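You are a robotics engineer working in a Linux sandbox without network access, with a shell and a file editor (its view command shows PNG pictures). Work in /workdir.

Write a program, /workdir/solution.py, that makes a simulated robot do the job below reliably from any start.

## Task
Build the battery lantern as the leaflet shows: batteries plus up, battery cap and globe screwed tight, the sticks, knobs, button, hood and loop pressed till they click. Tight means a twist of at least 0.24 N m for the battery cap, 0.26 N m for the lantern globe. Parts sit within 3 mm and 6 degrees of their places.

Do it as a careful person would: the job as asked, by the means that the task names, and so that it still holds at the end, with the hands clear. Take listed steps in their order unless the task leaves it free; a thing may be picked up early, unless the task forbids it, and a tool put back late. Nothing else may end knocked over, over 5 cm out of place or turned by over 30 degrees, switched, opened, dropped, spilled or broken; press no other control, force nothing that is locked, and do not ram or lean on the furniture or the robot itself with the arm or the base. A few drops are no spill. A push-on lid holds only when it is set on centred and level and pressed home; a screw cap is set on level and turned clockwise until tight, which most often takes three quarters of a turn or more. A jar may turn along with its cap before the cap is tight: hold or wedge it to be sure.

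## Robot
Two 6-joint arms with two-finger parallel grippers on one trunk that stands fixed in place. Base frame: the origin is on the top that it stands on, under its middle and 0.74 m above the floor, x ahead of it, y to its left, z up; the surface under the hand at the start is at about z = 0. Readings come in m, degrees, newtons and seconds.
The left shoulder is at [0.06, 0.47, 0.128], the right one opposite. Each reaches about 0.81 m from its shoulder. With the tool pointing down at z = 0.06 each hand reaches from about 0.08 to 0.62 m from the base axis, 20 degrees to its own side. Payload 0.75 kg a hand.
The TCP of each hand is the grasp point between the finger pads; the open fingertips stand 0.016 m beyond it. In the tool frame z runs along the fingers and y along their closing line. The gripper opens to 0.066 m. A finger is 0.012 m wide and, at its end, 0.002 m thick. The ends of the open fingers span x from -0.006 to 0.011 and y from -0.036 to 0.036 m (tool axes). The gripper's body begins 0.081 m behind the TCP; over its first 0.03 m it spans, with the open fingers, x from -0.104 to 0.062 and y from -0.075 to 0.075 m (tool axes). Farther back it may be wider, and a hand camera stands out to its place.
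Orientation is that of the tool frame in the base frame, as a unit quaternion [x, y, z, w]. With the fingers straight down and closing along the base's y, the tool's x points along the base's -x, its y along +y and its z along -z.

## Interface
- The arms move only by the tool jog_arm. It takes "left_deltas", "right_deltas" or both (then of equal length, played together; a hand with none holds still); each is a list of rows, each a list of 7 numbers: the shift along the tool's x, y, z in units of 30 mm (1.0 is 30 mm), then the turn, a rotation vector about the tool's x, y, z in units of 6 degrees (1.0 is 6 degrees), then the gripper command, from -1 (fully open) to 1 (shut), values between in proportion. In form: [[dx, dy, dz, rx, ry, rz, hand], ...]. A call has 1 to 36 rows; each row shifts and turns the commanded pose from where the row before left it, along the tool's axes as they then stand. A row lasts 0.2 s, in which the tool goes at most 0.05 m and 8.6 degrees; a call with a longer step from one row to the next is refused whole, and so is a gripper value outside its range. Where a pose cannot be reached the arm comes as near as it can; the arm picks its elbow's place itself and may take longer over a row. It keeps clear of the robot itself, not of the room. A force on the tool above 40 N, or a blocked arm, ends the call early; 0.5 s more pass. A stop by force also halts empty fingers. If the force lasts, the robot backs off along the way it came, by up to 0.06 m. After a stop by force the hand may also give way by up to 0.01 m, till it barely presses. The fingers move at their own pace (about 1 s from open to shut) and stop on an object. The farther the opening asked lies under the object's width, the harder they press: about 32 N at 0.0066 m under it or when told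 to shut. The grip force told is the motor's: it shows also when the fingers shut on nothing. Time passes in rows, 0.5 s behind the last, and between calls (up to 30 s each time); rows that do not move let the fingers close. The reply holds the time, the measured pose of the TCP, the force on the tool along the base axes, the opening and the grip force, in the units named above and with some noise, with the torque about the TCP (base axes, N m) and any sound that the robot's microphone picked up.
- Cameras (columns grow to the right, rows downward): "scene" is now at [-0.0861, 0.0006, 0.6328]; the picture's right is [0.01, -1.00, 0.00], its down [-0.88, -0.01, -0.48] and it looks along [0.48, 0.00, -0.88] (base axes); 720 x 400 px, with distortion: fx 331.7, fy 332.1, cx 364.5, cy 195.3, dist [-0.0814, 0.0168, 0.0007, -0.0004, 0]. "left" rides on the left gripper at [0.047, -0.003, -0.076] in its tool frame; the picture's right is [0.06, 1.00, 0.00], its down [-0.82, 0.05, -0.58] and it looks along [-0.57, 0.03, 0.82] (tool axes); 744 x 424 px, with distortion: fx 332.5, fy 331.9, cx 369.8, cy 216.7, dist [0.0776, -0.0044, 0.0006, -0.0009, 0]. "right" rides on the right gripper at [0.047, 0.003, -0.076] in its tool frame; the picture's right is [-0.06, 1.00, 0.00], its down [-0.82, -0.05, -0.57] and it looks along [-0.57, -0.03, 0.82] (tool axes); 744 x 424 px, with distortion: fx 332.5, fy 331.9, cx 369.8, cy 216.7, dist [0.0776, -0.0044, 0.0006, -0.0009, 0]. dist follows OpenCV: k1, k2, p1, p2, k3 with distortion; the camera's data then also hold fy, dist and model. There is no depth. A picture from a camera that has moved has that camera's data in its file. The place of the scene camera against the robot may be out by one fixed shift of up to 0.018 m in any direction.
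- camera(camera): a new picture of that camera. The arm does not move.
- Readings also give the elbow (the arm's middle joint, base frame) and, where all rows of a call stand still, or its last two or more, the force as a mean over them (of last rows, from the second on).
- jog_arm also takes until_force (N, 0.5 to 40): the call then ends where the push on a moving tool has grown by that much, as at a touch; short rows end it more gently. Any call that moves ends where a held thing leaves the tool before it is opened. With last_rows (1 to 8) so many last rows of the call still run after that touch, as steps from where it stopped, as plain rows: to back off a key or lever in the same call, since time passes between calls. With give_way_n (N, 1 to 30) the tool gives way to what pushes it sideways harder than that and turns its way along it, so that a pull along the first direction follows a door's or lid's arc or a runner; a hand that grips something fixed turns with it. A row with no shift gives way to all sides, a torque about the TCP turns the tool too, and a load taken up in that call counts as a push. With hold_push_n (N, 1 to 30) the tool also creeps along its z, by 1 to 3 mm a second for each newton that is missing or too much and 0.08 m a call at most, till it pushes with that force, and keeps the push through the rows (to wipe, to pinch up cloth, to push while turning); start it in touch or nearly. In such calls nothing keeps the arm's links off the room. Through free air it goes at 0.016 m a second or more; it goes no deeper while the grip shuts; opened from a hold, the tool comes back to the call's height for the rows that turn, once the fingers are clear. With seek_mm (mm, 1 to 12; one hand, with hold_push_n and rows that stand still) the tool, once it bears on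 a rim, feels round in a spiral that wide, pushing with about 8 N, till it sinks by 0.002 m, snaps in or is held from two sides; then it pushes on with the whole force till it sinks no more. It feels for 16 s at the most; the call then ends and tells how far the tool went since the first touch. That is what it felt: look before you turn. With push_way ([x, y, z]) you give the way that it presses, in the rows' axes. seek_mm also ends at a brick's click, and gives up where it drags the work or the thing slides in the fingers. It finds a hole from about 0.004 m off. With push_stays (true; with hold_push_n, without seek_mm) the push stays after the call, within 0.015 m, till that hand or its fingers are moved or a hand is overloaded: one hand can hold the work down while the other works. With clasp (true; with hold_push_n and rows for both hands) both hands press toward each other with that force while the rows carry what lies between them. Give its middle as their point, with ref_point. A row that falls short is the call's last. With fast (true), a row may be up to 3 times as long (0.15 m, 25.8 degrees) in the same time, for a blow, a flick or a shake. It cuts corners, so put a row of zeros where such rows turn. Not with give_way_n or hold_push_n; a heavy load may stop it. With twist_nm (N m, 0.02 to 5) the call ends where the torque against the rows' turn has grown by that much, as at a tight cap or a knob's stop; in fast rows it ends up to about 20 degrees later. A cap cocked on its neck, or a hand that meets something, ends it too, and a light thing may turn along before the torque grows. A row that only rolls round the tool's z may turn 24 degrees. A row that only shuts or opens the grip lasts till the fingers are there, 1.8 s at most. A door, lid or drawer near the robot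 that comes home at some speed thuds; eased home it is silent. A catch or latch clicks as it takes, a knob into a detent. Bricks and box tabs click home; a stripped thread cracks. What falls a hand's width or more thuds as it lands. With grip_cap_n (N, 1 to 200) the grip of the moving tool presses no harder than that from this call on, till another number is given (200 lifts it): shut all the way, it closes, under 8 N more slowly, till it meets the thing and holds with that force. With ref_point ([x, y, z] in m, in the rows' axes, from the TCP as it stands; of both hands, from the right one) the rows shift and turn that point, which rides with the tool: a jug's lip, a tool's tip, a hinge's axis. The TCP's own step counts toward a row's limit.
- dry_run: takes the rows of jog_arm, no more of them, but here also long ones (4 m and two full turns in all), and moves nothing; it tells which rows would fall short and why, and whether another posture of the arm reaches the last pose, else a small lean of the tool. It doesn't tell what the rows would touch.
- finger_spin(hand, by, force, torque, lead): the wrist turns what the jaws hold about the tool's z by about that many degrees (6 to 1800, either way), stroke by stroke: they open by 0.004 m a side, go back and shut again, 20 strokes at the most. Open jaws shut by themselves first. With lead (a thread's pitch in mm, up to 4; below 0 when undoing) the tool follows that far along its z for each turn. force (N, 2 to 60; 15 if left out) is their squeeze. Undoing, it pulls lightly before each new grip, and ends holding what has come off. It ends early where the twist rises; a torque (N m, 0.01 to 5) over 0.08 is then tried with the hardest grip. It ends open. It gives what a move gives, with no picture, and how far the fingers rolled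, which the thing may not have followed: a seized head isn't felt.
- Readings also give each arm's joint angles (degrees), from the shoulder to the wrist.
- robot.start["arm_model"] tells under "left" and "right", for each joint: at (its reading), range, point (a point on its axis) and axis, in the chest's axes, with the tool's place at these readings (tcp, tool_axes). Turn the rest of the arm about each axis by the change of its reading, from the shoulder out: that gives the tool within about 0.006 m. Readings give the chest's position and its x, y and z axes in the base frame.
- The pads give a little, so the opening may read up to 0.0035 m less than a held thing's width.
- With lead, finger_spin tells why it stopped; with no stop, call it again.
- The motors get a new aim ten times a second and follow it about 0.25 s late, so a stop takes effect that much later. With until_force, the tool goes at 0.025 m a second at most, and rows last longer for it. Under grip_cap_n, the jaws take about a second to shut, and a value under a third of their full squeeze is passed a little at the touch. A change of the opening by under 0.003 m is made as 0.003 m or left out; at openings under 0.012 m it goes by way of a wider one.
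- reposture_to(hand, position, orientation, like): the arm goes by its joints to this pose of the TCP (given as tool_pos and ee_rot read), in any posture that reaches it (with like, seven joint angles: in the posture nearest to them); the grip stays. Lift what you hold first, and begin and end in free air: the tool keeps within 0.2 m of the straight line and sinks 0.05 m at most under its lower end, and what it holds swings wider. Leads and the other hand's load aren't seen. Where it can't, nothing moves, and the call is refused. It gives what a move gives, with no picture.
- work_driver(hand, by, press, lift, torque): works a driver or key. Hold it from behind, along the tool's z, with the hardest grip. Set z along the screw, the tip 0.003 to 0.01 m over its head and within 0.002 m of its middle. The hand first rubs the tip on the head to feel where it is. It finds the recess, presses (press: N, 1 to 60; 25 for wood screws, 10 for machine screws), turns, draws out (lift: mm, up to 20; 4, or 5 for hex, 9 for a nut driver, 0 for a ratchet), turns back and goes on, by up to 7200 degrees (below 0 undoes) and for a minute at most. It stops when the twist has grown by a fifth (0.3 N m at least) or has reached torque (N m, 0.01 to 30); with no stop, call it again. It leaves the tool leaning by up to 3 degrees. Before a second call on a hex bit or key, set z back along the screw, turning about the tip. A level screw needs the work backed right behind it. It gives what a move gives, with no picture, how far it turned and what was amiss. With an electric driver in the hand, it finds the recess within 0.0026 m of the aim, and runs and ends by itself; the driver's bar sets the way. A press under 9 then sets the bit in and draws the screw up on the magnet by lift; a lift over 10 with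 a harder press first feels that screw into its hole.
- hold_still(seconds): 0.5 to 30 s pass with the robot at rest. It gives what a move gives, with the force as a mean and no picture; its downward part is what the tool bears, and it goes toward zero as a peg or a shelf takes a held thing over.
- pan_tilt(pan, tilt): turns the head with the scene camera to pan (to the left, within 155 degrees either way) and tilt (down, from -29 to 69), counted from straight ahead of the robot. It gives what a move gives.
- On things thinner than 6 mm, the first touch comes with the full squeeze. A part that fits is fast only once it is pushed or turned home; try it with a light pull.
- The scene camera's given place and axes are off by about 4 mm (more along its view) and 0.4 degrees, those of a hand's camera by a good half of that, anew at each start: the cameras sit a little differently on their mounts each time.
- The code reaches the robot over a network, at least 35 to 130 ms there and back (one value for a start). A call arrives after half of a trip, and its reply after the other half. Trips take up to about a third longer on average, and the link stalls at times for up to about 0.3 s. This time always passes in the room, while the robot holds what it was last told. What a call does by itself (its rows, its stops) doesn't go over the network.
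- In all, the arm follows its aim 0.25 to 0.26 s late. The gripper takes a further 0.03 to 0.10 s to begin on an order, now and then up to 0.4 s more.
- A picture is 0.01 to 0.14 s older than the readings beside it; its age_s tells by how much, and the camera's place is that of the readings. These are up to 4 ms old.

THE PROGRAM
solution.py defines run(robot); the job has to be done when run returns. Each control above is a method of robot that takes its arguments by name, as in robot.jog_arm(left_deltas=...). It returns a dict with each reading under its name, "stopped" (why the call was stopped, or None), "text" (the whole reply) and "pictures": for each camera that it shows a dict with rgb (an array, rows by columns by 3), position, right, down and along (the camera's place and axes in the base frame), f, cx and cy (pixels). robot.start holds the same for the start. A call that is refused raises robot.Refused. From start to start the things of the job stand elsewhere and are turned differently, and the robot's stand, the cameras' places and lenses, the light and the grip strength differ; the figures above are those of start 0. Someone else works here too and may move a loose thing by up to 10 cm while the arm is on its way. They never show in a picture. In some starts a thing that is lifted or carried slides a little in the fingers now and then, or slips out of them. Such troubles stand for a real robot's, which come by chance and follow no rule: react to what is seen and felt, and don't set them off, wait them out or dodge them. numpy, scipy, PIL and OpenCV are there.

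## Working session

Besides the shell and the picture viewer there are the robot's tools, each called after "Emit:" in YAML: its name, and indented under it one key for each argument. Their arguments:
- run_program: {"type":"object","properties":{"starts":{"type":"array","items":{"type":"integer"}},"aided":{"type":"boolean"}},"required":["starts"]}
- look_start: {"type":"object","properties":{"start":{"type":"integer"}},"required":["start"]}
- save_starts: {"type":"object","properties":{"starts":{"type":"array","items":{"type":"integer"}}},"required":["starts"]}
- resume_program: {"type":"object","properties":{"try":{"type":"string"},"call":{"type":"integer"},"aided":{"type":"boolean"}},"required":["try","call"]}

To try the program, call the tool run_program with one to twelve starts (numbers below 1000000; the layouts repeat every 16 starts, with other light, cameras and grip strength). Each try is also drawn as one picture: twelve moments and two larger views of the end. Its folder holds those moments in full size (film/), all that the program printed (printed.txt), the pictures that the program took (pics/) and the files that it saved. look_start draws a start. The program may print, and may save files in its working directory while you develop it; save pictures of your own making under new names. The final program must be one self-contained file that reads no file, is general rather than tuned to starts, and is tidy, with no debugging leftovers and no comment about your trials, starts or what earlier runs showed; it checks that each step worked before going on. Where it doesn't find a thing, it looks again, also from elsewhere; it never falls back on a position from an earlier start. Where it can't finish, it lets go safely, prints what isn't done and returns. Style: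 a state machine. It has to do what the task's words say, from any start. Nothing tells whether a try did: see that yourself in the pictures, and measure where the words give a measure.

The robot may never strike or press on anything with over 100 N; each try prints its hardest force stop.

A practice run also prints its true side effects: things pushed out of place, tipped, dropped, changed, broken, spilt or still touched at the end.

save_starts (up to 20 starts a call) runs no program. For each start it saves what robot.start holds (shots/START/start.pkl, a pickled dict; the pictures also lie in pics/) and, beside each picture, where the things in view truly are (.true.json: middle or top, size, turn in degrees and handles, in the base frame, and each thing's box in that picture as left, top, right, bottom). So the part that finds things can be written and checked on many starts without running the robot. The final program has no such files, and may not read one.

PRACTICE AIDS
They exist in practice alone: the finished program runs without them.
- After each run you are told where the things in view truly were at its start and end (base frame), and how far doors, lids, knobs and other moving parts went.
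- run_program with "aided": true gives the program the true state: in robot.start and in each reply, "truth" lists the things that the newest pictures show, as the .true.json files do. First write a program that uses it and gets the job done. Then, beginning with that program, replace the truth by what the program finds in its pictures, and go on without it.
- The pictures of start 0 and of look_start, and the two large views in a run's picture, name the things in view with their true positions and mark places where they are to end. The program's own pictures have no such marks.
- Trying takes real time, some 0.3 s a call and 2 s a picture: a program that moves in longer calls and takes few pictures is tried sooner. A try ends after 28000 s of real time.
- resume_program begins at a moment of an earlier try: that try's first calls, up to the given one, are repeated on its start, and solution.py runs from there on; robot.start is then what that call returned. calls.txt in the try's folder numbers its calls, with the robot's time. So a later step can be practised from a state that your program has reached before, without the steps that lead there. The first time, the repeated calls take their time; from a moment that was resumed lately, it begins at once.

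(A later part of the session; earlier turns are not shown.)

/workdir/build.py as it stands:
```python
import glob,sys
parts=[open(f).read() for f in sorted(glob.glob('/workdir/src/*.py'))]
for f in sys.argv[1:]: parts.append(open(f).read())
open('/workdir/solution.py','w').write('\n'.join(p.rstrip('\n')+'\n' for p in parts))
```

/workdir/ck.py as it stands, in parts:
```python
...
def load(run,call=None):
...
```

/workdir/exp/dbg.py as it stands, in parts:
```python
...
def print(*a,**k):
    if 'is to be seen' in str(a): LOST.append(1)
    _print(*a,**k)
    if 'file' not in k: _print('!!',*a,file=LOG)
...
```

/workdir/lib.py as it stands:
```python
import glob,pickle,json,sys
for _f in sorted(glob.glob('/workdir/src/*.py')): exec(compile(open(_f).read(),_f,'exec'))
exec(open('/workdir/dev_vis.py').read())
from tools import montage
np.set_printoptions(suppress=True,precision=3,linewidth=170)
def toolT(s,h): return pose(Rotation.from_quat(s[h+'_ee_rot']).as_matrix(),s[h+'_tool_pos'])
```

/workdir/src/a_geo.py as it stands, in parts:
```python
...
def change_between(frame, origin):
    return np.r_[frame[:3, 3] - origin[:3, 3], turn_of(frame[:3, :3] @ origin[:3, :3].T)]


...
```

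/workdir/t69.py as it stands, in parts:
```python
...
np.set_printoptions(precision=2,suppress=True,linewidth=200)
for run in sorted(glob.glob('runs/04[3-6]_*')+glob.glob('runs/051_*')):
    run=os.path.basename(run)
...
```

```bash
cd /workdir && grep -h "UNDO\|REDO" runs/054_*/log.txt | cut -c1-220 | head -80; cat exp/x12.py; cat exp/dbg.py; cat exp/x4.py
```

```text
   UNDO battery cap -0:-0.01/85/-134 -1:-0.46/86/-134 -3:-0.47/88/-134 -5:-0.48/90/-134 -7:-0.48/92/-134 -9:-0.46/94/-134 -11:-0.40/96/-134 -13:-0.36/98/-134 -15:-0.35/100/-134 -17:-0.30/102/-134 -19:-0.29/104/-134 -21:-
   REDO battery cap -23:0.09/108/-135 -21:0.19/106/-137 -19:0.21/104/-137 -17:0.26/102/-137 -15:0.28/100/-137 -14:0.32/98/-137 -12:0.38/97/-137 -10:0.42/95/-137 -8:0.42/93/-137 -6:0.47/91/-137
   UNDO lantern globe 0:0.01/-175/84 -1:-0.33/-174/85 -3:-0.45/-172/87 -5:-0.48/-171/88 -7:-0.44/-168/90 -9:-0.43/-167/92 -11:-0.40/-164/94 -13:-0.39/-162/96 -15:-0.34/-160/98 -17:-0.31/-158/100 -19:-0.27/-156/102 -21:-0
   REDO lantern globe -23:0.13/-152/105 -21:0.19/-154/103 -19:0.25/-156/101 -17:0.30/-158/99 -15:0.29/-160/98 -13:0.36/-162/96 -11:0.36/-164/94 -9:0.38/-166/92 -7:0.43/-168/90
   UNDO battery cap -1:0.01/127/117 -2:-0.46/128/117 -4:-0.50/130/117 -5:-0.52/132/117 -7:-0.47/134/117 -10:-0.44/136/117 -12:-0.38/138/117 -14:-0.36/140/117 -16:-0.32/142/117 -18:-0.32/144/117 -20:-0.25/146/117 -22:-0.2
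   REDO battery cap -23:0.04/149/116 -21:0.21/147/115 -19:0.25/145/115 -18:0.27/144/115 -16:0.29/142/115 -14:0.35/140/115 -12:0.34/138/115 -9:0.37/136/115 -8:0.40/134/115 -6:0.46/132/115
   UNDO lantern globe 0:0.04/-128/129 -1:-0.21/-126/129 -3:-0.13/-124/129 -6:-0.06/-122/129 -8:-0.10/-120/129 -10:-0.09/-118/129 -12:-0.06/-116/129 -14:-0.07/-114/129 -16:-0.04/-112/129 -17:-0.07/-110/129 -20:-0.08/-108/
   REDO lantern globe -23:0.04/-105/128 -21:0.06/-107/127 -19:0.08/-109/127 -17:0.08/-111/127 -14:0.12/-113/127 -13:0.07/-115/126 -11:0.04/-117/127 -9:0.07/-119/126 -7:0.06/-121/126 -5:0.09/-123/126 -3:0.11/-125/126 -1:0
   UNDO battery cap -0:-0.07/-170/-63 -1:-0.38/-169/-62 -3:-0.52/-167/-62 -5:-0.50/-165/-62 -7:-0.48/-163/-62 -9:-0.43/-161/-62 -11:-0.39/-159/-62 -13:-0.37/-156/-62 -16:-0.30/-154/-62 -18:-0.29/-152/-62 -19:-0.24/-150/-
   REDO battery cap -23:0.04/-147/-63 -21:0.15/-149/-64 -19:0.23/-151/-64 -17:0.21/-153/-64 -15:0.25/-154/-64 -13:0.30/-157/-64 -11:0.38/-158/-64 -9:0.36/-160/-64 -7:0.41/-162/-64 -6:0.49/-164/-64
   UNDO lantern globe 0:-0.02/23/-170 -0:-0.44/24/-169 -3:-0.47/26/-167 -5:-0.46/28/-165 -7:-0.47/31/-163 -9:-0.42/32/-161 -11:-0.40/34/-160 -13:-0.42/37/-157 -15:-0.34/39/-155 -17:-0.31/41/-154 -19:-0.27/43/-152 -21:-0.
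   REDO lantern globe -23:0.05/46/-149 -21:0.19/45/-150 -19:0.22/42/-152 -17:0.27/41/-154 -15:0.31/38/-156 -13:0.30/37/-158 -11:0.38/35/-159 -9:0.38/33/-161 -7:0.41/31/-163 -5:0.46/29/-165
   UNDO battery cap -0:-0.02/-128/87 -1:-0.48/-127/87 -3:-0.46/-125/87 -5:-0.49/-123/87 -7:-0.47/-121/87 -9:-0.42/-119/87 -11:-0.40/-117/87 -14:-0.38/-115/87 -15:-0.32/-113/87 -17:-0.29/-111/87 -19:-0.25/-109/87 -22:-0.2
   REDO battery cap -23:0.04/-106/86 -21:0.14/-107/85 -19:0.25/-109/85 -17:0.26/-111/85 -15:0.26/-113/85 -13:0.35/-114/85 -11:0.36/-116/85 -9:0.34/-118/85 -8:0.41/-119/85 -6:0.42/-121/85 -3:0.30/-122/85 -1:0.49/-123/85
   UNDO lantern globe -0:-0.02/169/-129 -1:-0.27/171/-128 -3:-0.47/172/-126 -5:-0.47/174/-125 -7:-0.44/176/-123 -9:-0.37/179/-123 -11:-0.23/-179/-123 -14:-0.09/-177/-123 -16:-0.04/-175/-123 -18:-0.06/-173/-123 -20:-0.11/
   REDO lantern globe -23:0.05/-168/-124 -21:0.05/-170/-125 -19:0.09/-172/-125 -17:0.08/-174/-125 -15:0.11/-176/-125 -13:0.10/-178/-125 -11:0.13/-180/-126 -9:0.16/178/-126 -8:0.25/177/-126 -6:0.39/175/-126 -4:0.47/173/-1
   UNDO battery cap -0:0.06/12/44 -1:-0.50/13/44 -3:-0.49/15/44 -5:-0.47/17/44 -7:-0.47/19/44 -10:-0.43/21/44 -11:-0.42/23/44 -14:-0.38/25/44 -15:-0.31/27/44 -17:-0.27/29/44 -20:-0.26/31/44 -22:-0.22/33/44 -23:-0.22/35/4
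   REDO battery cap -23:0.09/35/44 -21:0.13/33/42 -19:0.22/31/42 -17:0.26/29/42 -15:0.30/27/42 -13:0.31/25/42 -12:0.39/23/42 -10:0.39/21/42 -8:0.39/19/42 -6:0.42/17/42 -4:0.49/16/42
   UNDO lantern globe -0:-0.08/163/12 -1:-0.43/164/13 -3:-0.47/166/14 -5:-0.45/168/16 -7:-0.34/170/17 -10:-0.18/173/17 -12:-0.12/175/17 -14:-0.07/177/17 -15:-0.11/179/17 -18:-0.07/-179/16 -20:-0.07/-177/16 -22:-0.09/-175
   REDO lantern globe -23:0.05/-174/16 -21:0.06/-176/16 -18:0.06/-179/16 -17:0.06/-180/16 -15:0.08/178/15 -13:0.10/176/15 -11:0.07/174/14 -9:0.16/172/14 -7:0.17/171/14 -5:0.25/169/14 -3:0.38/168/14 -1:0.39/167/14 0:0.45/
   UNDO battery cap -0:-0.02/-29/-156 -0:-0.53/-29/-155 -3:-0.45/-27/-155 -5:-0.49/-24/-155 -7:-0.47/-23/-155 -9:-0.44/-21/-155 -11:-0.39/-18/-155 -13:-0.39/-17/-155 -15:-0.33/-14/-155 -17:-0.30/-12/-155 -19:-0.29/-10/-1
   REDO battery cap -22:-0.02/-7/-156 -21:0.15/-9/-158 -19:0.22/-11/-158 -17:0.24/-12/-158 -15:0.29/-14/-158 -13:0.33/-16/-158 -11:0.32/-18/-158 -9:0.39/-20/-158 -7:0.40/-22/-158 -5:0.39/-24/-158 -3:0.44/-26/-158
   UNDO lantern globe -0:-0.01/179/-29 -1:-0.43/179/-28 -3:-0.47/-179/-27 -5:-0.45/-177/-25 -7:-0.45/-175/-23 -9:-0.41/-173/-21 -11:-0.40/-171/-20 -13:-0.35/-169/-18 -15:-0.30/-167/-16 -17:-0.31/-165/-14 -19:-0.27/-162/-
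   REDO lantern globe -23:0.09/-159/-8 -21:0.20/-161/-10 -19:0.21/-163/-12 -17:0.27/-165/-14 -15:0.32/-167/-16 -13:0.29/-168/-18 -11:0.40/-171/-20 -9:0.38/-172/-21 -7:0.43/-174/-23
   UNDO battery cap -0:-0.04/93/-152 -1:-0.49/93/-152 -3:-0.51/95/-152 -5:-0.48/97/-152 -7:-0.48/99/-152 -9:-0.43/101/-152 -11:-0.37/104/-152 -13:-0.32/106/-152 -15:-0.30/107/-152 -18:-0.31/110/-152 -20:-0.25/112/-152 -2
   REDO battery cap -23:0.01/115/-153 -21:0.15/113/-154 -19:0.20/111/-154 -17:0.27/109/-154 -15:0.26/107/-154 -13:0.26/105/-154 -11:0.31/103/-154 -9:0.36/102/-154 -7:0.38/100/-154 -6:0.44/98/-154
   UNDO lantern globe 0:-0.02/-8/92 -1:-0.49/-7/92 -3:-0.51/-6/94 -5:-0.49/-3/96 -7:-0.50/-1/98 -9:-0.41/1/100 -11:-0.35/3/101 -13:-0.36/5/103 -15:-0.33/7/105 -17:-0.29/9/107 -19:-0.26/11/109 -21:-0.29/13/111 -23:-0.25/1
   REDO lantern globe -22:0.08/14/112 -21:0.21/13/110 -19:0.23/11/109 -17:0.22/9/107 -15:0.32/7/105 -13:0.37/5/103 -11:0.34/3/101 -9:0.37/1/99 -7:0.39/-1/98 -5:0.43/-3/96
   UNDO battery cap -0:-0.04/152/-62 -1:-0.45/152/-61 -3:-0.45/154/-61 -5:-0.51/156/-61 -7:-0.46/159/-61 -9:-0.45/161/-61 -11:-0.42/163/-61 -13:-0.42/165/-61 -15:-0.35/167/-61 -17:-0.35/169/-61 -19:-0.29/171/-61 -22:-0.2
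   REDO battery cap -22:0.00/174/-62 -21:0.18/172/-64 -19:0.21/170/-64 -17:0.23/168/-64 -15:0.30/166/-64 -13:0.31/165/-64 -11:0.35/163/-64 -9:0.36/161/-64 -7:0.42/159/-64 -6:0.43/157/-64
   UNDO battery cap -0:-0.02/-129/-142 -1:-0.39/-128/-141 -3:-0.49/-126/-141 -5:-0.45/-124/-141 -7:-0.52/-122/-141 -9:-0.45/-120/-141 -11:-0.45/-118/-141 -13:-0.34/-116/-141 -15:-0.34/-114/-141 -17:-0.34/-112/-141 -19:-0
   REDO battery cap -23:0.06/-106/-142 -21:0.19/-108/-143 -19:0.25/-110/-143 -17:0.28/-112/-143 -15:0.26/-114/-144 -13:0.34/-116/-144 -11:0.35/-118/-144 -9:0.40/-120/-144 -7:0.41/-122/-144 -6:0.45/-123/-144
   UNDO lantern globe 0:0.03/54/-129 -1:-0.38/55/-128 -3:-0.46/57/-126 -4:-0.51/59/-125 -7:-0.44/61/-123 -9:-0.40/63/-121 -11:-0.40/65/-119 -13:-0.38/67/-117 -15:-0.30/69/-115 -17:-0.30/71/-113 -19:-0.30/73/-112 -21:-0.2
   REDO lantern globe -22:0.08/76/-108 -20:0.19/75/-110 -19:0.24/73/-112 -16:0.30/71/-114 -15:0.28/69/-116 -13:0.34/67/-117 -11:0.33/65/-119 -9:0.39/63/-121 -7:0.44/61/-123
   UNDO battery cap -0:-0.04/79/-153 -1:-0.52/79/-152 -3:-0.50/81/-152 -5:-0.48/83/-152 -7:-0.51/85/-152 -9:-0.45/87/-152 -11:-0.39/90/-152 -13:-0.35/92/-152 -15:-0.32/94/-152 -18:-0.29/96/-152 -20:-0.29/98/-152 -21:-0.2
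   REDO battery cap -23:0.09/101/-153 -21:0.15/99/-154 -19:0.19/97/-155 -17:0.26/95/-155 -15:0.27/94/-155 -13:0.31/92/-155 -11:0.37/90/-155 -9:0.37/88/-155 -7:0.42/86/-155 -6:0.49/84/-155
   UNDO lantern globe -0:-0.03/170/78 -1:-0.32/171/79 -3:-0.42/172/81 -5:-0.44/174/82 -7:-0.33/176/82 -10:-0.18/179/82 -12:-0.10/-179/82 -14:-0.09/-177/82 -16:-0.05/-175/82 -18:-0.05/-173/82 -20:-0.11/-171/82 -22:-0.10/-
   REDO lantern globe -23:0.04/-168/82 -21:0.01/-170/81 -19:0.07/-172/81 -17:0.06/-174/81 -15:0.01/-176/81 -13:0.07/-178/81 -11:0.09/180/81 -9:0.16/178/81 -7:0.25/176/81 -5:0.30/174/80 -3:0.43/172/80
   UNDO battery cap -0:-0.04/-106/-44 -1:-0.49/-105/-44 -3:-0.51/-103/-44 -5:-0.49/-101/-44 -7:-0.52/-99/-44 -9:-0.44/-97/-44 -11:-0.41/-95/-44 -13:-0.36/-93/-44 -15:-0.32/-91/-44 -18:-0.28/-88/-44 -19:-0.27/-87/-44 -21:
   REDO battery cap -22:0.15/-83/-45 -21:0.12/-85/-46 -19:0.21/-87/-46 -17:0.25/-89/-46 -15:0.26/-91/-46 -13:0.33/-93/-46 -11:0.36/-95/-46 -9:0.37/-96/-46 -8:0.42/-98/-46 -5:0.42/-100/-46 -4:0.46/-102/-46
STOP=lambda job,state: job.setbacks>7
_call=Link.call
STATE=['']
_trace=trace
def trace(job,state):
    STATE[0]=state.__name__; STATE[1:]=[job]; _trace(job,state)
def tr(r):
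    T=r.get('truth') or []
    if isinstance(T,dict): T=T.get('things',[])
    return {t['name']:t for t in T}
LAST=[None]
def report(tag,r):
    T=tr(r); f=lambda n:(f"{T[n]['centre']} y{T[n]['yaw']} t{T[n].get('tilt')}" if n in T else '-')
    if 'reflector cap' in T and T['reflector cap']['centre'][2]>0.14 and f('reflector cap')+f('lantern globe')!=LAST[0]:
        print('      T',NC[0],STATE[0],tag,'refl',f('reflector cap'),'globe',f('lantern globe'),'cap',f('battery cap'),file=LOG)
        LAST[0]=f('reflector cap')+f('lantern globe')
def call(self,control,**a):
    r=_call(self,control,**a)
    if control in('jog_arm','finger_spin'): report(control,r)
    return r
Link.call=call
_lg=Job.let_go
def let_go(self,*a):
    if STATE[0]=='screw':
        arm=self.arm; name='battery cap' if self.step.kind is CAP else 'lantern globe'; out=[]
        j=arm.joints; j[5]=0; arm.follow([j]); arm.open_to(0)
        def rec(tag):
            T=tr(self.link.state); y=lambda n:T[n]['yaw'] if n in T else np.nan
            out.append(f"{arm.joints[5]/DEG:.0f}:{arm.read('torque')[2]:.2f}/{y(name):.0f}/{y('red button' if name[0]=='b' else 'battery cap'):.0f}")
        rec(0)
        try:
            for i in range(12):
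                arm.jog([[0,0,0,0,0,-2/6,1.0]]+[[0]*6+[1.0]]*2); rec(i)
            note('UNDO',name,*out); out=[]
            for i in range(22):
                arm.jog([[0,0,0,0,0,2/6,1.0]]+[[0]*6+[1.0]]*2); rec(i)
                if abs(arm.read('torque')[2])>0.42: break
            note('REDO',name,*out)
        except Setback as e: note('TEST',e,*out)
        arm.forget(); arm.open_to(0.066)
    _lg(self,*a)
if os.environ.get('NOTEST') is None: Job.let_go=let_go
import pickle,time,sys,types,os
np.set_printoptions(suppress=True,precision=2,linewidth=200)
LOG=open('log.txt','w',buffering=1)
def show(x): return np.round(np.asarray(x)*[1e3,1e3,1e3,57.296,57.296,57.296],1)
def note(*a): print('  ',*[round(float(x),4 if abs(x)<.1 else 2) if isinstance(x,(float,np.floating)) else x for x in a],file=LOG)
NC=[0]; VIEWS=[]
class Spy:
    def __init__(s,r): s.r=r; s.start=r.start; s.Refused=r.Refused
    def __getattr__(s,n):
        def f(**a):
            r=getattr(s.r,n)(**a); NC[0]+=1
            extra=[l for l in r['text'].split('\n') if l and not l.startswith(('t:','left_','right_','chest','head','stops so','left joints','right joints'))]
            if extra and n!='camera' and (n!='dry_run' or 'short' in r['text']): print('   >>',NC[0],n,' | '.join(extra)[:260],file=LOG)
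            return r
        return f
_look=Arm.look
def look(self):
    v=_look(self); VIEWS.append(dict(call=NC[0],side=self.side,frame=v.frame,tool=v.tool,width=self.width)); print('   [pic',NC[0],']',file=LOG); return v
Arm.look=look
_print=print
LOST=[]
def print(*a,**k):
    if 'is to be seen' in str(a): LOST.append(1)
    _print(*a,**k)
    if 'file' not in k: _print('!!',*a,file=LOG)
def dump(job,state):
    t=job.table; P=lambda p:None if p is None else (p.kind.name,p.frame,p.score,p.moves,p.troubles)
    d=dict(state=state.__name__,resume=job.resume.__name__,arms=[{k:v for k,v in a.__dict__.items() if k not in('link','chain')} for a in job.arms],
      table=dict(foot=t.foot,rack=t.rack,leaflets=t.leaflets,clutter=t.clutter),lists={k:[P(p) for p in getattr(t,k)] for k in('loose','fitted','phantoms')},
      job={k:v for k,v in job.__dict__.items() if k not in('link','arms','table','arm','step','part','move','resume')},clicks=job.link.clicks,arm=job.arms.index(job.arm),
      step=job.step and STEPS.index(job.step),part=P(job.part),pi=t.loose.index(job.part) if job.part in t.loose else None,
      move=job.move and (job.arms.index(job.move.arm),job.move.grasp,job.move.opening,job.move.stop,job.move.stroke),call=NC[0])
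    CK[NC[0]]=pickle.dumps(d); pickle.dump((CK,VIEWS),open('ck.pkl','wb'))
CK={}
def trace(job,state):
    print(f'{NC[0]} t={job.link.state["t"]:.0f} cpu={time.process_time():.0f} {state.__name__} {job.step.kind.name if job.step else ""}',file=LOG); dump(job,state)
    if STOP and STOP(job,state) or len(LOST)>1: raise SystemExit
STOP=None
def restore(robot,path,call):
    d=pickle.loads(pickle.load(open(path,'rb'))[0][call]); st=pickle.load(open('/workdir/shots/0/start.pkl','rb')); real=robot.start
    robot.start={**st,**{k:v for k,v in real.items() if k!='pictures'}}; job=Job(robot); K={k.name:k for k in KINDS}; NC[0]=call
    def P(p):
        if p is None: return None
        q=Part(K[p[0]],p[1],p[2]); q.moves,q.troubles=p[3:]; return q
    for a,x in zip(job.arms,d['arms']): a.__dict__.update(x)
    job.table.__dict__.update(d['table']); job.__dict__.update(d['job']); job.link.clicks=d['clicks']
    for k,v in d['lists'].items(): setattr(job.table,k,[P(p) for p in v])
    job.arm=job.arms[d['arm']]; job.step=None if d['step'] is None else STEPS[d['step']]; job.part=P(d['part']) if d['pi'] is None else job.table.loose[d['pi']]
    job.move=d['move'] and Move(job.arms[d['move'][0]],*d['move'][1:]); job.resume=getattr(job,d.get('resume','survey'))
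    if job.step and job.held is not None and job.step.kind not in (CAP,LOOP): job.held=squared(job.held)
    return job,getattr(job,d['state'])
def pick(t):
    T=lambda r,c:[float(l.split()[1]) for l in open(f'/workdir/runs/{r}/calls.txt') if l.split()[0]==str(c)][0]
    r,c=min(RESUME,key=lambda x:abs(T(*x)-t)); note('resumed',r,c,T(r,c),t); return f'/workdir/runs/{r}/ck.pkl',c
def run(robot):
    robot=Spy(robot); job,state=(Job(robot),None) if not RESUME else restore(robot,*pick(robot.start['t']))
    try: job.run(state)
    except SystemExit: pass
    except Exception:
        import traceback; traceback.print_exc(file=LOG); _print(traceback.format_exc()[-600:])
RESUME=None
STOP=lambda job,state: job.setbacks>7
```

```bash
cd /workdir && grep -h "REDO lantern" runs/054_start101/log.txt; grep -n "spin\|twirl" runs/054_start101/log.txt | cut -c1-200; for r in runs/054_*; do echo $r; grep -h "^   spin" $r/log.txt | cut -c1-100; done
```

```text
   REDO lantern globe -23:0.04/-105/128 -21:0.06/-107/127 -19:0.08/-109/127 -17:0.08/-111/127 -14:0.12/-113/127 -13:0.07/-115/126 -11:0.04/-117/127 -9:0.07/-119/126 -7:0.06/-121/126 -5:0.09/-123/126 -3:0.11/-125/126 -1:0.12/-127/126 1:0.18/-129/126 3:0.28/-130/126 5:0.44/-132/126
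387:   twirl 240.36 [  -1.4   -0.2   -1.3   -0.5   -0.1 -124.6] [ 0.04 -0.02  0.05]
388:   twirl 240.22 [   1.1   -2.6   -3.1   -0.4   -1.1 -124.4] [0.01 0.06 0.05]
390:   twirl 220.87 [  -2.1    0.1   -7.1   -0.8   -0.  -105. ] [ 0.   -0.04 -0.02]
391:   >> 367 finger_spin fingers rolled: 8.0 | strokes: 2 | stopped: the twist at the wrist rose to the torque asked for
392:   spin 8.0 2 [ -0.9  -3.8  -1.4  -0.2   0.1 -21.8] 0.066
393:   >> 371 finger_spin fingers rolled: 12.0 | strokes: 2 | stopped: the twist at the wrist rose to the torque asked for
394:   spin 12.0 2 [ -1.7  -0.6  -5.3  -0.4   0.2 -21. ] 0.066
726:   twirl 239.45 [  -0.1   -0.9   -2.4   -0.    -0.8 -123.6] [0.05 0.05 0.02]
730:   twirl 239.55 [  -0.3   -1.9   -2.9   -0.5   -1.3 -123.6] [0.   0.02 0.03]
733:   twirl 239.22 [  -0.5   -0.9   -7.1   -0.2   -1.  -123.4] [0.01 0.07 0.01]
737:   twirl 7.7 [  0.4   0.8  -6.3   0.5   0.7 108.4] [ 0.04  0.   -0.04]
738:   >> 671 finger_spin fingers rolled: 12.0 | strokes: 2 | stopped: the twist at the wrist rose to the torque asked for
739:      T 671 screw finger_spin refl [0.281, 0.022, 0.151] y-80.0 t0 globe [0.281, 0.02, 0.127] y-128.0 t0 cap [0.281, 0.02, 0.069] y130.0 t0
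740:   spin 12.0 2 [ -2.   -1.6  -4.8  -0.3  -0.2 -16.8] 0.066
741:   >> 678 finger_spin fingers rolled: 5.0 | strokes: 2 | stopped: the twist at the wrist rose to the torque asked for
742:      T 678 screw finger_spin refl [0.281, 0.021, 0.151] y-81.0 t0 globe [0.281, 0.02, 0.127] y-128.0 t0 cap [0.281, 0.02, 0.069] y128.0 t0
743:   spin 5.0 2 [ -1.4  -2.6   0.   -0.8  -0.  -14.7] 0.066
runs/054_start100
   spin 12.0 2 [ -1.3   0.4  -5.9   0.1   0.3 -15.3] 0.0659
   spin 12.0 2 [-0.7 -1.1 -6.1 -0.3 -0.1 -9.2] 0.0659
   spin 13.0 2 [ 0.5 -1.  -3.6 -0.3 -0.  -8.3] 0.0659
   spin 8.0 2 [ -0.5  -2.   -3.9  -0.5  -0.  -15.7] 0.0655
runs/054_start101
   spin 8.0 2 [ -0.9  -3.8  -1.4  -0.2   0.1 -21.8] 0.066
   spin 12.0 2 [ -1.7  -0.6  -5.3  -0.4   0.2 -21. ] 0.066
   spin 12.0 2 [ -2.   -1.6  -4.8  -0.3  -0.2 -16.8] 0.066
   spin 5.0 2 [ -1.4  -2.6   0.   -0.8  -0.  -14.7] 0.066
runs/054_start102
   spin 8.0 2 [-0.8  0.5 -6.4  0.   0.1 -6.6] 0.066
   spin 5.0 2 [ 0.4  0.8 -6.5  0.3 -0.3 -3.6] 0.066
   spin 0.0 2 [ 3.1  2.8 -1.2  0.3 -0.5 -3.4] 0.066
   spin 0.0 2 [ 0.2 -0.1 -6.1 -0.1 -0.1 -0.4] 0.0656
runs/054_start103
   spin 8.0 2 [ -1.1   1.2  -4.8   0.4  -0.1 -13.8] 0.066
   spin 0.0 2 [ -2.3   1.3  -8.1   0.3  -0.1 -11.9] 0.066
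   spin 12.0 2 [  0.9   0.1  -5.8  -0.3   0.  -18.2] 0.066
   spin 12.0 2 [  0.   -0.5  -7.1   0.1  -0.1 -18.6] 0.066
runs/054_start104
   spin 13.0 2 [ -1.   -0.4  -4.7  -0.3   0.3 -23.2] 0.066
   spin 0.0 2 [  0.6  -1.7  -6.3  -1.2  -0.4 -12. ] 0.066
   spin 8.0 2 [ -1.4  -0.3  -6.   -0.1   0.2 -15.4] 0.0657
   spin 8.0 2 [ -0.3  -2.5  -4.4  -0.7  -0.4 -15.6] 0.066
runs/054_start105
   spin 8.0 2 [ -0.7  -1.4  -6.5  -0.3   0.2 -12.5] 0.066
   spin 0.0 2 [-0.5  0.2 -6.6  0.2 -0.1 -7.7] 0.066
   spin 8.0 2 [ -0.5  -0.8  -5.2  -0.1   0.2 -11. ] 0.066
   spin 8.0 2 [  0.   -0.   -5.5   0.4  -0.1 -11.1] 0.066
runs/054_start106
   spin 8.0 2 [ -0.6   0.1  -8.    0.2  -0.  -22.9] 0.0659
   spin 1.0 2 [ -0.    2.2  -7.2   0.8  -0.7 -12.9] 0.0659
   spin 12.0 2 [ -1.2  -1.6  -7.7  -0.4   0.1 -14.2] 0.0659
   spin 13.0 2 [ -0.1  -0.3  -5.9   0.1  -0.3 -16.3] 0.0659
runs/054_start107
runs/054_start109
   spin 13.0 2 [ -1.1  -1.8  -6.8  -0.7  -0.3 -17.2] 0.066
   spin 0.0 2 [-1.3 -1.  -6.5 -0.   0.4 -1.6] 0.066
runs/054_start112
   spin 25.0 2 [ -0.9  -0.1  -8.4   0.1  -0.3 -30.7] 0.0659
   spin 0.0 2 [ -0.8   0.1  -6.8  -0.1  -0.4 -11.9] 0.0659
   spin 5.0 2 [  1.   -0.3  -8.7   0.2  -0.2 -14.1] 0.0659
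   spin 0.0 2 [ -0.3  -0.2  -6.5  -0.1   0.2 -11.6] 0.0659
runs/054_start90
   spin 13.0 2 [  1.2   0.8  -4.   -0.   -0.  -26.3] 0.0659
   spin 1.0 2 [  0.1   0.1  -5.6   0.3  -0.2 -12.1] 0.0659
   spin 14.0 2 [  0.2  -2.6  -5.2  -1.   -0.5 -69.1] 0.0659
   spin 15.0 2 [ -0.   -1.5 -10.3  -0.1  -0.3 -21. ] 0.0659
runs/054_start99
   spin 8.0 2 [ -0.6   1.6  -8.1   0.4  -0.4 -18.2] 0.066
   spin 5.0 2 [ -1.3   0.4  -7.6  -0.1  -0.3 -12.9] 0.066
```

```bash
cd /workdir && grep -v "^      v\|pic\|      T " runs/054_start107/log.txt | cut -c1-190 | head -150
```

```text
0 t=0 cpu=1 start 
4 t=8 cpu=1 find_foot 
7 t=9 cpu=7 calibrate 
   calibrated 7 [ 0.17  0.43 -0.55 -0.01  0.52  5.06 -0.28 -0.42 -1.13] [ 0.27 -0.13  0.  ]
   calibrated 7 [ 0.53  0.7  -0.17 -1.98 -2.51 -0.11 -0.91 -1.44 -0.46] [ 0.28 -0.13  0.  ]
38 t=95 cpu=27 choose 
38 t=95 cpu=27 survey black knob
39 t=95 cpu=28 inspect black knob
   confirm 0.96 75 1.0
   mark 0.0138 24 0.84
42 t=100 cpu=29 plan black knob
   plan left pitch -10.0 open 0.0331 at [0.05 0.19 0.01] False None None
43 t=100 cpu=29 approach black knob
   hover 0.93 74 [-0.  -0.2 -0.6 -0.  -0.1  0. ] [ 46.86 186.97  -0.29]
   mark 0.0703 24 0.88
   at grasp [ 0.7 -0.6  0.1 -0.1 -0.1  0.3] [ 0.19 -0.09  0.48  1.48 -0.27 -1.11]
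49 t=107 cpu=29 take black knob
   width 0.0179
51 t=110 cpu=29 review black knob
   held 0.87 52 [-0.3  0.   0.7 -0.2 -0.7 -0.2] 0.0179
52 t=110 cpu=29 aim black knob
   held 0.87 52 [ 0.   0.   0.2 -0.1 -0.4 -0. ] 0.0179
   seat 0.38 60 [ 0.4  3.2 -0.3  0.2  0.1 -0.1] [0.31 0.32 0.26]
56 t=116 cpu=30 insert black knob
   over seat [ 0.8  1.2 15.   0.2 -0.1 -0.1] [0.11 0.31 0.25 0.41 0.3  0.11]
   set on False [ 0.6 -1.1  5.3 -0.3 -0.2 -0.2] [-0.4  2.5  2.4]
70 t=134 cpu=30 push black knob
   push 7 [ 0.2 -0.7  2.9 -0.1 -0.1 -0.1] [-0.5  0.5 10.1]
   push 12 [-1.   0.9 -2.2  0.4  0.2 -0.3] [ 0.5 -2.5 14.9]
   push 18 [-1.   0.9 -2.3  0.1  0.  -0.2] [-1.6  1.9 19.7]
   push 24 [-1.   0.9 -2.5  0.1  0.  -0.2] [ 0.4 -0.5 27.7]
   push 30 [-0.7  0.9 -3.4  0.1 -0.1 -0.1] [ 0.9 -2.9 29.9]
   push 35 [-0.8  1.  -3.8  0.   0.1 -0.2] [ 1.1 -2.7 30.3]
   eased 1.32 -3.92 [ 1.  -1.3  9.6]
77 t=144 cpu=30 release black knob
   rise short 10.36
80 t=149 cpu=30 presume black knob
80 t=149 cpu=30 examine black knob
   seat 0.49 234 [-2.9  2.8 -0.6  0.6  0.4 -0.2] [0.16 0.23 0.19]
   measured 0.79 75 [ 3.6 -2.7 -0.7 -0.9 -0.3  0.1]
   seat 0.51 255 [-2.7  1.8 -0.5  0.6  0.3 -0.1] [0.23 0.24 0.25]
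   measured 0.92 75 [ 3.3 -2.1 -0.4 -0.8 -0.7 -0.1]
!! Setback in examine: the black knob is not in its seat
85 t=152 cpu=31 recover black knob
87 t=156 cpu=31 survey black knob
89 t=161 cpu=32 inspect black knob
   confirm 0.87 73 1.0
   other 0.87 73 1.0
   other 0.75 53 0.0422
   mark 0.0 24 0.95
92 t=167 cpu=37 plan black knob
   plan right pitch -0.0 open 0.0331 at [ 0.24 -0.1   0.02] False None None
93 t=167 cpu=38 approach black knob
   hover 0.82 73 [ 3.2 -6.  -0.9  0.1 -0.1  5.7] [ 238.86 -102.31   16.  ]
   mark 0.0 24 0.92
   at grasp [ 0.2  1.2  2.5  0.3 -0.2  0.2] [ 0.21 -0.29 -0.16 -0.61 -0.07  0.39]
101 t=184 cpu=38 take black knob
   width 0.0172
103 t=188 cpu=38 review black knob
   held 0.15 46 [ 0.   0.   0.1 -0.  -0.6 -0. ] 0.0172
!! Setback in review: the black knob does not sit in the fingers as it should
104 t=188 cpu=39 recover black knob
105 t=190 cpu=39 put_down black knob
   laying 0 0 0.0505 1.0
   put down [ 0.  -0.1 -1.2  0.   0.   0.1] [ 0.16 -0.12  0.01]
114 t=202 cpu=39 survey black knob
116 t=205 cpu=40 inspect black knob
   confirm 0.71 73 1.0
   other 0.92 74 1.0
   other 0.92 74 1.0
   mark 0.0 24 0.96
119 t=210 cpu=45 plan black knob
   plan right pitch 0.0 open 0.0331 at [ 0.16 -0.12  0.  ] False None None
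120 t=210 cpu=46 approach black knob
   hover 0.89 73 [ 0.8  1.5 -1.4  0.1  0.   0.2] [ 164.2  -120.35   -6.2 ]
   mark 0.0 24 0.92
!! Setback in approach: something is in the fingers' way
125 t=220 cpu=46 recover black knob
127 t=224 cpu=46 survey black knob
129 t=227 cpu=47 inspect black knob
   confirm 0.92 75 1.0
   other 0.93 74 1.0
   other 0.93 74 1.0
   mark 0.0 24 0.85
132 t=232 cpu=52 plan black knob
   plan right pitch 0.0 open 0.0331 at [ 0.16 -0.12  0.  ] False None None
133 t=232 cpu=52 approach black knob
   hover 0.83 74 [-0.5 -1.6 -0.7  0.   0.   0.5] [ 163.81 -119.98   -6.39]
   mark 0.0 24 0.93
!! Setback in approach: something is in the fingers' way
139 t=244 cpu=53 recover black knob
141 t=247 cpu=53 survey black knob
143 t=250 cpu=54 inspect black knob
   confirm 0.92 73 1.0
   other 0.92 73 1.0
   other 0.92 73 1.0
   mark 0.0 24 0.96
146 t=255 cpu=58 plan black knob
   plan right pitch 0.0 open 0.0331 at [ 0.16 -0.12  0.  ] False None None
147 t=255 cpu=58 approach black knob
   hover 0.85 73 [ 1.9 -1.2  0.   0.1  0.  -0.1] [ 164.85 -121.82   -6.31]
   mark 0.0 24 0.93
!! Setback in approach: something is in the fingers' way
153 t=267 cpu=59 recover black knob
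155 t=270 cpu=59 survey black knob
157 t=274 cpu=59 inspect black knob
   confirm 0.92 73 1.0
   other 0.92 73 1.0
   other 0.92 73 1.0
   mark 0.0065 24 0.96
160 t=279 cpu=64 plan black knob
   plan right pitch 0.49 open 0 at [ 0.16 -0.12  0.  ] False None [-0.03  0.01  0.  ]
161 t=279 cpu=67 approach black knob
   hover 0.76 52 [ 2.2 -0.3 -0.2  0.   0.  -0.2] [ 163.67 -120.09   -6.46]
   mark 0.0011 13 0.93
!! Setback in approach: something is in the fingers' way
168 t=295 cpu=68 recover black knob
170 t=298 cpu=68 survey black knob
172 t=302 cpu=68 inspect black knob
   confirm 0.92 73 1.0
   other 0.92 73 1.0
   other 0.92 73 1.0
   mark 0.0 24 0.96
175 t=307 cpu=72 plan black knob
   plan right pitch -0.0 open 0.0331 at [ 0.16 -0.12  0.  ] False None None
176 t=307 cpu=73 approach black knob
   hover 0.88 73 [ 0.9  0.6 -0.2  0.   0.   0.6] [ 163.69 -119.59   -6.53]
   mark 0.0031 24 0.93
!! Setback in approach: something is in the fingers' way
182 t=317 cpu=73 recover black knob
184 t=321 cpu=73 survey black knob
186 t=324 cpu=74 inspect black knob
   confirm 0.94 73 1.0
   other 0.94 73 1.0
   other 0.94 73 1.0
   mark 0.0 24 0.96
189 t=329 cpu=79 plan black knob
   plan right pitch 0.0 open 0.0331 at [ 0.16 -0.13  0.  ] False None None
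190 t=329 cpu=79 approach black knob
   hover 0.92 73 [ 1.  -0.7 -2.2  0.1 -0.1  0.2] [ 164.12 -126.3    -5.79]
   mark 0.0 24 0.93
   at grasp [-0.4  0.6  3.6  0.3 -0.1  0.1] [-0.03 -0.99  0.07 -0.77  0.61  0.19]
199 t=344 cpu=80 take black knob
   width 0.0174
   rise short 8.17
202 t=349 cpu=80 review black knob
   held 0.12 47 [-0.3 -0.1 -0.1  0.1  0.5  0.1] 0.0173
!! Setback in review: the black knob does not sit in the fingers as it should
203 t=349 cpu=81 recover black knob
```

```bash
cd /workdir && cat src/f_calibrate.py ck.py t43.py; grep -n "pic" runs/054_start107/log.txt | head -40 | tr '\n' ' '; sed -n 1,120p src/b_models.py | grep -n "finger\|FINGER" 
```

```text
# ---------------------------------------------------------------- calibration

def viewing_tools(arm, point, distances, pitches, count=24, aside=28 * DEG):
    """Tool frames from which the hand's camera has a point well in view, beside the fingers."""
    sight = np.array([-np.sin(aside), 0, np.cos(aside)])
    tools = [pose(rotation, -rotation @ (arm.mount[:3, 3] + distance * sight))
             for rotation in (turn([0, pitch * DEG, 0]) @ DOWN for pitch in pitches) for distance in distances]
    return (pose(None, point) @ spins(count)[:, None] @ np.array(tools)).reshape(-1, 4, 4)


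FLAW_SIZES = np.r_[[0.03] * 6, [0.015] * 3]
SIGHTING_NOISE = np.r_[[0.35 * MM] * 3, [0.13 * DEG] * 3]


def calibration_postures(arm, foot, blocks, count=7):
    """The postures from which pictures of the foot tell most about the arm's flaws, in a short order."""
    joints = arm.joints_for(viewing_tools(arm, foot[:3, 3] + 0.02 * UP, (0.19, 0.24, 0.29), (-45, -25, 0, 20, 35), 12))
    joints = joints[comfortable(arm, joints)]
    joints = joints[room(arm, joints, hand_points(0.066), blocks) > 0.039]
    back = np.linalg.inv(arm.tool_at(joints, arm.flaws)) @ foot
    slopes = np.array([[change_between(frame, foot) for frame in arm.tool_at(joints, arm.flaws + step * 1e-4) @ back]
                       for step in np.diag(FLAW_SIZES)]).transpose(1, 2, 0) / 1e-4
    slopes = np.concatenate([slopes, np.tile(np.eye(6)[:, [0, 1, 5]] * 0.02, (len(joints), 1, 1))], 2) / SIGHTING_NOISE[:, None]
    gains, known, chosen = slopes.transpose(0, 2, 1) @ slopes, np.eye(12), []
    for _ in range(count):
        chosen.append(np.linalg.slogdet(known + gains)[1].argmax())
        known = known + gains[chosen[-1]]
        gains[chosen[-1]] = 0
    order = [joints[index] for index in chosen]
    order.sort(key=lambda posture: posture[5] - posture[0])
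    return order if abs(order[0] - arm.joints)[5] < abs(order[-1] - arm.joints)[5] else order[::-1]


def fit_mount(arm, views):
    """Places the camera on the hand by the outlines of the open fingers."""
    for view in views:
        view.frame, view.screens = np.eye(4), []
    fit = Fit(finger_shape(66), views, inverse(arm.told_mount), spread(3, 0.25), scales=(12, 9, 6, 4, 3, 2, 1, 1))
    if fit.quality > 0.3:
        arm.mount = inverse(fit.frame)


def fit_flaws(sightings, guess):
    """Sets the arms' flaws from sightings {arm: [(motor angles, the foot in the camera's frame)]}; returns the foot's frame."""
    def foot_of(values):
        return nudged(guess, np.r_[values[:2], 0, 0, 0, values[2]])

    def misses(values):
        found = [values[:3] / [0.03, 0.03, 0.1], values[3:4] / 0.01]
        for (arm, seen), flaws in zip(sightings.items(), values[4:].reshape(-1, 9)):
            found.append(flaws / FLAW_SIZES)
            if seen:
                motors, frames = (np.array(column) for column in zip(*seen))
                frames[:, :3, 3] *= 1 + values[3]
                found += [change_between(frame, foot_of(values)) / SIGHTING_NOISE for frame in arm.tool_at(motors, flaws) @ arm.mount @ frames]
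        return np.concatenate(found)

    result = least_squares(misses, np.r_[np.zeros(4), *(arm.flaws for arm in sightings)], x_scale=0.01, loss="soft_l1", f_scale=2)
    for arm, flaws in zip(sightings, result.x[4:].reshape(-1, 9)):
        arm.flaws = flaws
    return foot_of(result.x)
import pickle,types,numpy as np,glob,os,sys,json,cv2
from lib import *
def load(run,call=None):
    CK,V=pickle.load(open(f'/workdir/runs/{run}/ck.pkl','rb'))
    call=max(CK) if call is None else max(c for c in CK if c<=call)
    d=pickle.loads(CK[call]); st=pickle.load(open('/workdir/shots/0/start.pkl','rb'))
    robot=types.SimpleNamespace(start=st,Refused=Exception); job=Job(robot); K={k.name:k for k in KINDS}
    def P(p):
        if p is None: return None
        q=Part(K[p[0]],p[1],p[2]); q.moves,q.troubles=p[3:5]; return q
    for a,x in zip(job.arms,d['arms']): a.__dict__.update(x)
    job.table.__dict__.update(d['table']); job.__dict__.update(d['job'])
    for k,v in d['lists'].items(): setattr(job.table,k,[P(p) for p in v])
    job.arm=job.arms[d['arm']]; job.step=None if d['step'] is None else STEPS[d['step']]; job.part=P(d['part']) if d['pi'] is None else job.table.loose[d['pi']]
    job.move=d['move'] and Move(job.arms[d['move'][0]],*d['move'][1:]); job.state=d['state']; job.call=call
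    return job,V
def picfile(run,call):
    """the file of the picture taken by a call"""
    lines=[l.split() for l in open(f'/workdir/runs/{run}/calls.txt')]
    cams=[int(l[0]) for l in lines if l[-1]=='camera']
    fs=sorted(glob.glob(f'/workdir/runs/{run}/pics/*.png'),key=lambda f:int(os.path.basename(f).split('_')[0]))
    return fs[cams.index(call)-len(cams)]
def view_of(run,call,V=None):
    f=picfile(run,call); j=json.load(open(f[:-4]+'.json')); j['rgb']=cv2.imread(f)[...,::-1]; v=View(j)
    for x in V or []:
        if x['call']==call: v.frame,v.tool=x['frame'],x['tool']; v.screens=finger_screens(x['width'],v.tool); v.opening=x['width']
    return v
def pics(run,calls,out='/workdir/tmp/m.png',cols=2,scale=0.7,box=None):
    ims=[cv2.imread(picfile(run,c)) for c in calls]
    ims=[(255*(i/255.)**0.7).astype(np.uint8) for i in ims]
    if box: ims=[i[box[1]:box[3],box[0]:box[2]] for i in ims]
    montage(ims,out,cols,scale)
from ck import *
run=sys.argv[1]; a,b=int(sys.argv[2]),int(sys.argv[3])
L=[l.split() for l in open(f'runs/{run}/calls.txt')]
cs=[int(l[0]) for l in L if l[-1]=='camera' and a<=int(l[0])<=b]; print(cs)
pics(run,cs,cols=int(sys.argv[4]) if len(sys.argv)>4 else 3,scale=float(sys.argv[5]) if len(sys.argv)>5 else 0.55)
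4:   [pic 9 ] 5:   [pic 11 ] 6:   [pic 13 ] 7:   [pic 15 ] 8:   [pic 17 ] 9:   [pic 19 ] 10:   [pic 21 ] 12:   [pic 25 ] 13:   [pic 27 ] 14:   [pic 29 ] 15:   [pic 31 ] 16:   [pic 33 ] 17:   [pic 35 ] 18:   [pic 37 ] 23:   [pic 42 ] 29:   [pic 45 ] 39:   [pic 52 ] 42:   [pic 56 ] 70:   [pic 82 ] 73:   [pic 85 ] 80:   [pic 92 ] 88:   [pic 95 ] 97:   [pic 104 ] 111:   [pic 119 ] 119:   [pic 122 ] 129:   [pic 132 ] 137:   [pic 137 ] 146:   [pic 146 ] 154:   [pic 149 ] 164:   [pic 160 ] 172:   [pic 165 ] 181:   [pic 175 ] 189:   [pic 179 ] 199:   [pic 189 ] 207:   [pic 193 ] 218:   [pic 203 ] 14:# Sections of one finger in the tool's frame: z, least and greatest x, inner and outer y from the fingertip's face.
15:FINGER = np.array([[16, -2, 7.8, 0, 2.1], [6, -5.6, 11.4, 1, 7], [-8, -10.7, 16.4, 2.4, 13],
23:def finger_corners(width, sections=FINGER):
30:    sections = np.vstack([FINGER, (FINGER[1:] + FINGER[:-1]) / 2])
31:    return np.vstack([*finger_corners(width / MM, sections), PALM]) * MM
34:def finger_shape(width):
44:def finger_screens(width, tool):
46:    for corners in finger_corners(width / MM, FINGER[[0, 2, 3]]) + finger_corners(width / MM, FINGER[3:]):
```

```bash
cd /workdir && python build.py exp/dbg.py exp/x4.py && cat > t70.py <<'E'
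from ck import *
import glob
for r in sorted(glob.glob('runs/054_*')+glob.glob('runs/051_*')):
    run=r[5:]
    job,V=load(run,60)
    print(run,[np.round(change_between(a.mount,a.told_mount)*[1e3,1e3,1e3,57.3,57.3,57.3],1) for a in job.arms])
E
python t70.py; python t43.py 054_start107 25 104 3 0.55
```

```text
051_start81 [array([-2.6,  1.7, -0.2, -0.1,  0.1, -0.1]), array([-2.8, -0.4,  4.5,  0.1, -0.1,  0. ])]
051_start88 [array([-2. , -0.5,  0.9, -0.3,  0.1, -0.6]), array([ 2.1,  1.7, -1.8, -0.1,  0. ,  0.4])]
051_start89 [array([-4. ,  1. , -0.8, -0.1,  0.2, -0.2]), array([-1.5,  1. , -0.2,  0.1,  0.2,  0.3])]
051_start90 [array([-0.3,  1.2, -1.3, -0.5,  0.1, -0. ]), array([ 0.2, -1.9, -2. ,  0. ,  0. ,  0.2])]
051_start91 [array([ 2.1,  0.6, -1. , -0.3,  0.1, -0.1]), array([-1.4,  0. ,  4. ,  0.2, -0.1,  0. ])]
051_start92 [array([-3.4, -1. , -0.2, -0.1, -0.1, -0.1]), array([-2.2,  1. ,  3. ,  0.1,  0.1, -0.1])]
051_start93 [array([-0.9,  0.8, -1.2, -0.3, -0.1, -0.1]), array([-0.3, -1.1, -0.3,  0.2, -0.2,  0.2])]
051_start94 [array([-1.7,  1.4,  0.8, -0.2,  0.1, -0.5]), array([-0.3,  0.1,  1.6,  0. ,  0.2,  0.1])]
051_start95 [array([ 0.4, -2.5, -1.4, -0.2, -0.1, -0. ]), array([-2.6,  0.3,  3.4,  0.2, -0.1,  0.1])]
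051_start96 [array([ 1.2, -2.7,  0.5, -0.2,  0.2, -0.2]), array([-1.8, -1.6,  0.9,  0.1, -0.1,  0. ])]
051_start97 [array([ 0.5,  1.2, -3.6, -0.3, -0. ,  0. ]), array([-2.2,  1. , -0.2,  0.4, -0.1,  0.1])]
051_start98 [array([ 1.6, -0.5, -1.3,  0. , -0.1, -0.3]), array([-3. ,  0.6,  2.8,  0.1, -0. ,  0.1])]
054_start100 [array([-4.1,  0. ,  0.5,  0.1, -0.2, -0.3]), array([ 0.5,  2.8, -1.5,  0.3, -0.2,  0.1])]
054_start101 [array([ 2.5, -0.7, -2. , -0.1,  0.1, -0.3]), array([-0.1,  0.7,  2. , -0.1,  0. ,  0. ])]
054_start102 [array([ 1.2, -0.4, -1.5, -0.2, -0.1, -0.1]), array([-1. , -0.5, -0.2,  0. ,  0.1,  0.4])]
054_start103 [array([-2.7,  0.1,  1. , -0.1, -0.3, -0.1]), array([-2.9,  1.6,  5. ,  0.3,  0.1, -0.1])]
054_start104 [array([-2.2, -0.2, -0.2, -0. , -0.1, -0.2]), array([ 0.8,  0.8, -0.5,  0.2,  0.2,  0. ])]
054_start105 [array([ 0.1,  2.2, -2.4, -0.2, -0.1,  0.1]), array([ 1.4, -1.1, -0.4,  0.2, -0.1,  0.2])]
054_start106 [array([-1.8, -1.7,  0.7, -0.1,  0. , -0.1]), array([ 2.6, -0.4, -1.5,  0.1, -0.1, -0. ])]
054_start107 [array([ 0.1, -0. , -3.8, -0.1, -0.2, -0.2]), array([ 0.6, -2.3,  7.7, -0.5, -0.1, -2. ])]
054_start109 [array([-2.5,  0.6, -2.4, -0.2,  0.1, -0.1]), array([-4.6,  1.2,  1.8, -0. , -0.2,  0.2])]
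054_start112 [array([-3.8,  2.7,  0.1, -0.4,  0.3, -0.3]), array([-0.3, -0.2, -1.5,  0. , -0. , -0. ])]
054_start90 [array([-0.3,  1.4, -1.3, -0.6,  0.1, -0. ]), array([ 0.2, -1.9, -2. ,  0. ,  0. ,  0.2])]
054_start99 [array([ 0.2,  0.9, -1.8, -0.2, -0.1, -0.2]), array([ 0.5, -0.4,  0.5,  0.3,  0.2,  0.6])]
[25, 27, 29, 31, 33, 35, 37, 39, 42, 45, 52, 56, 82, 85, 89, 92, 95, 104]
```

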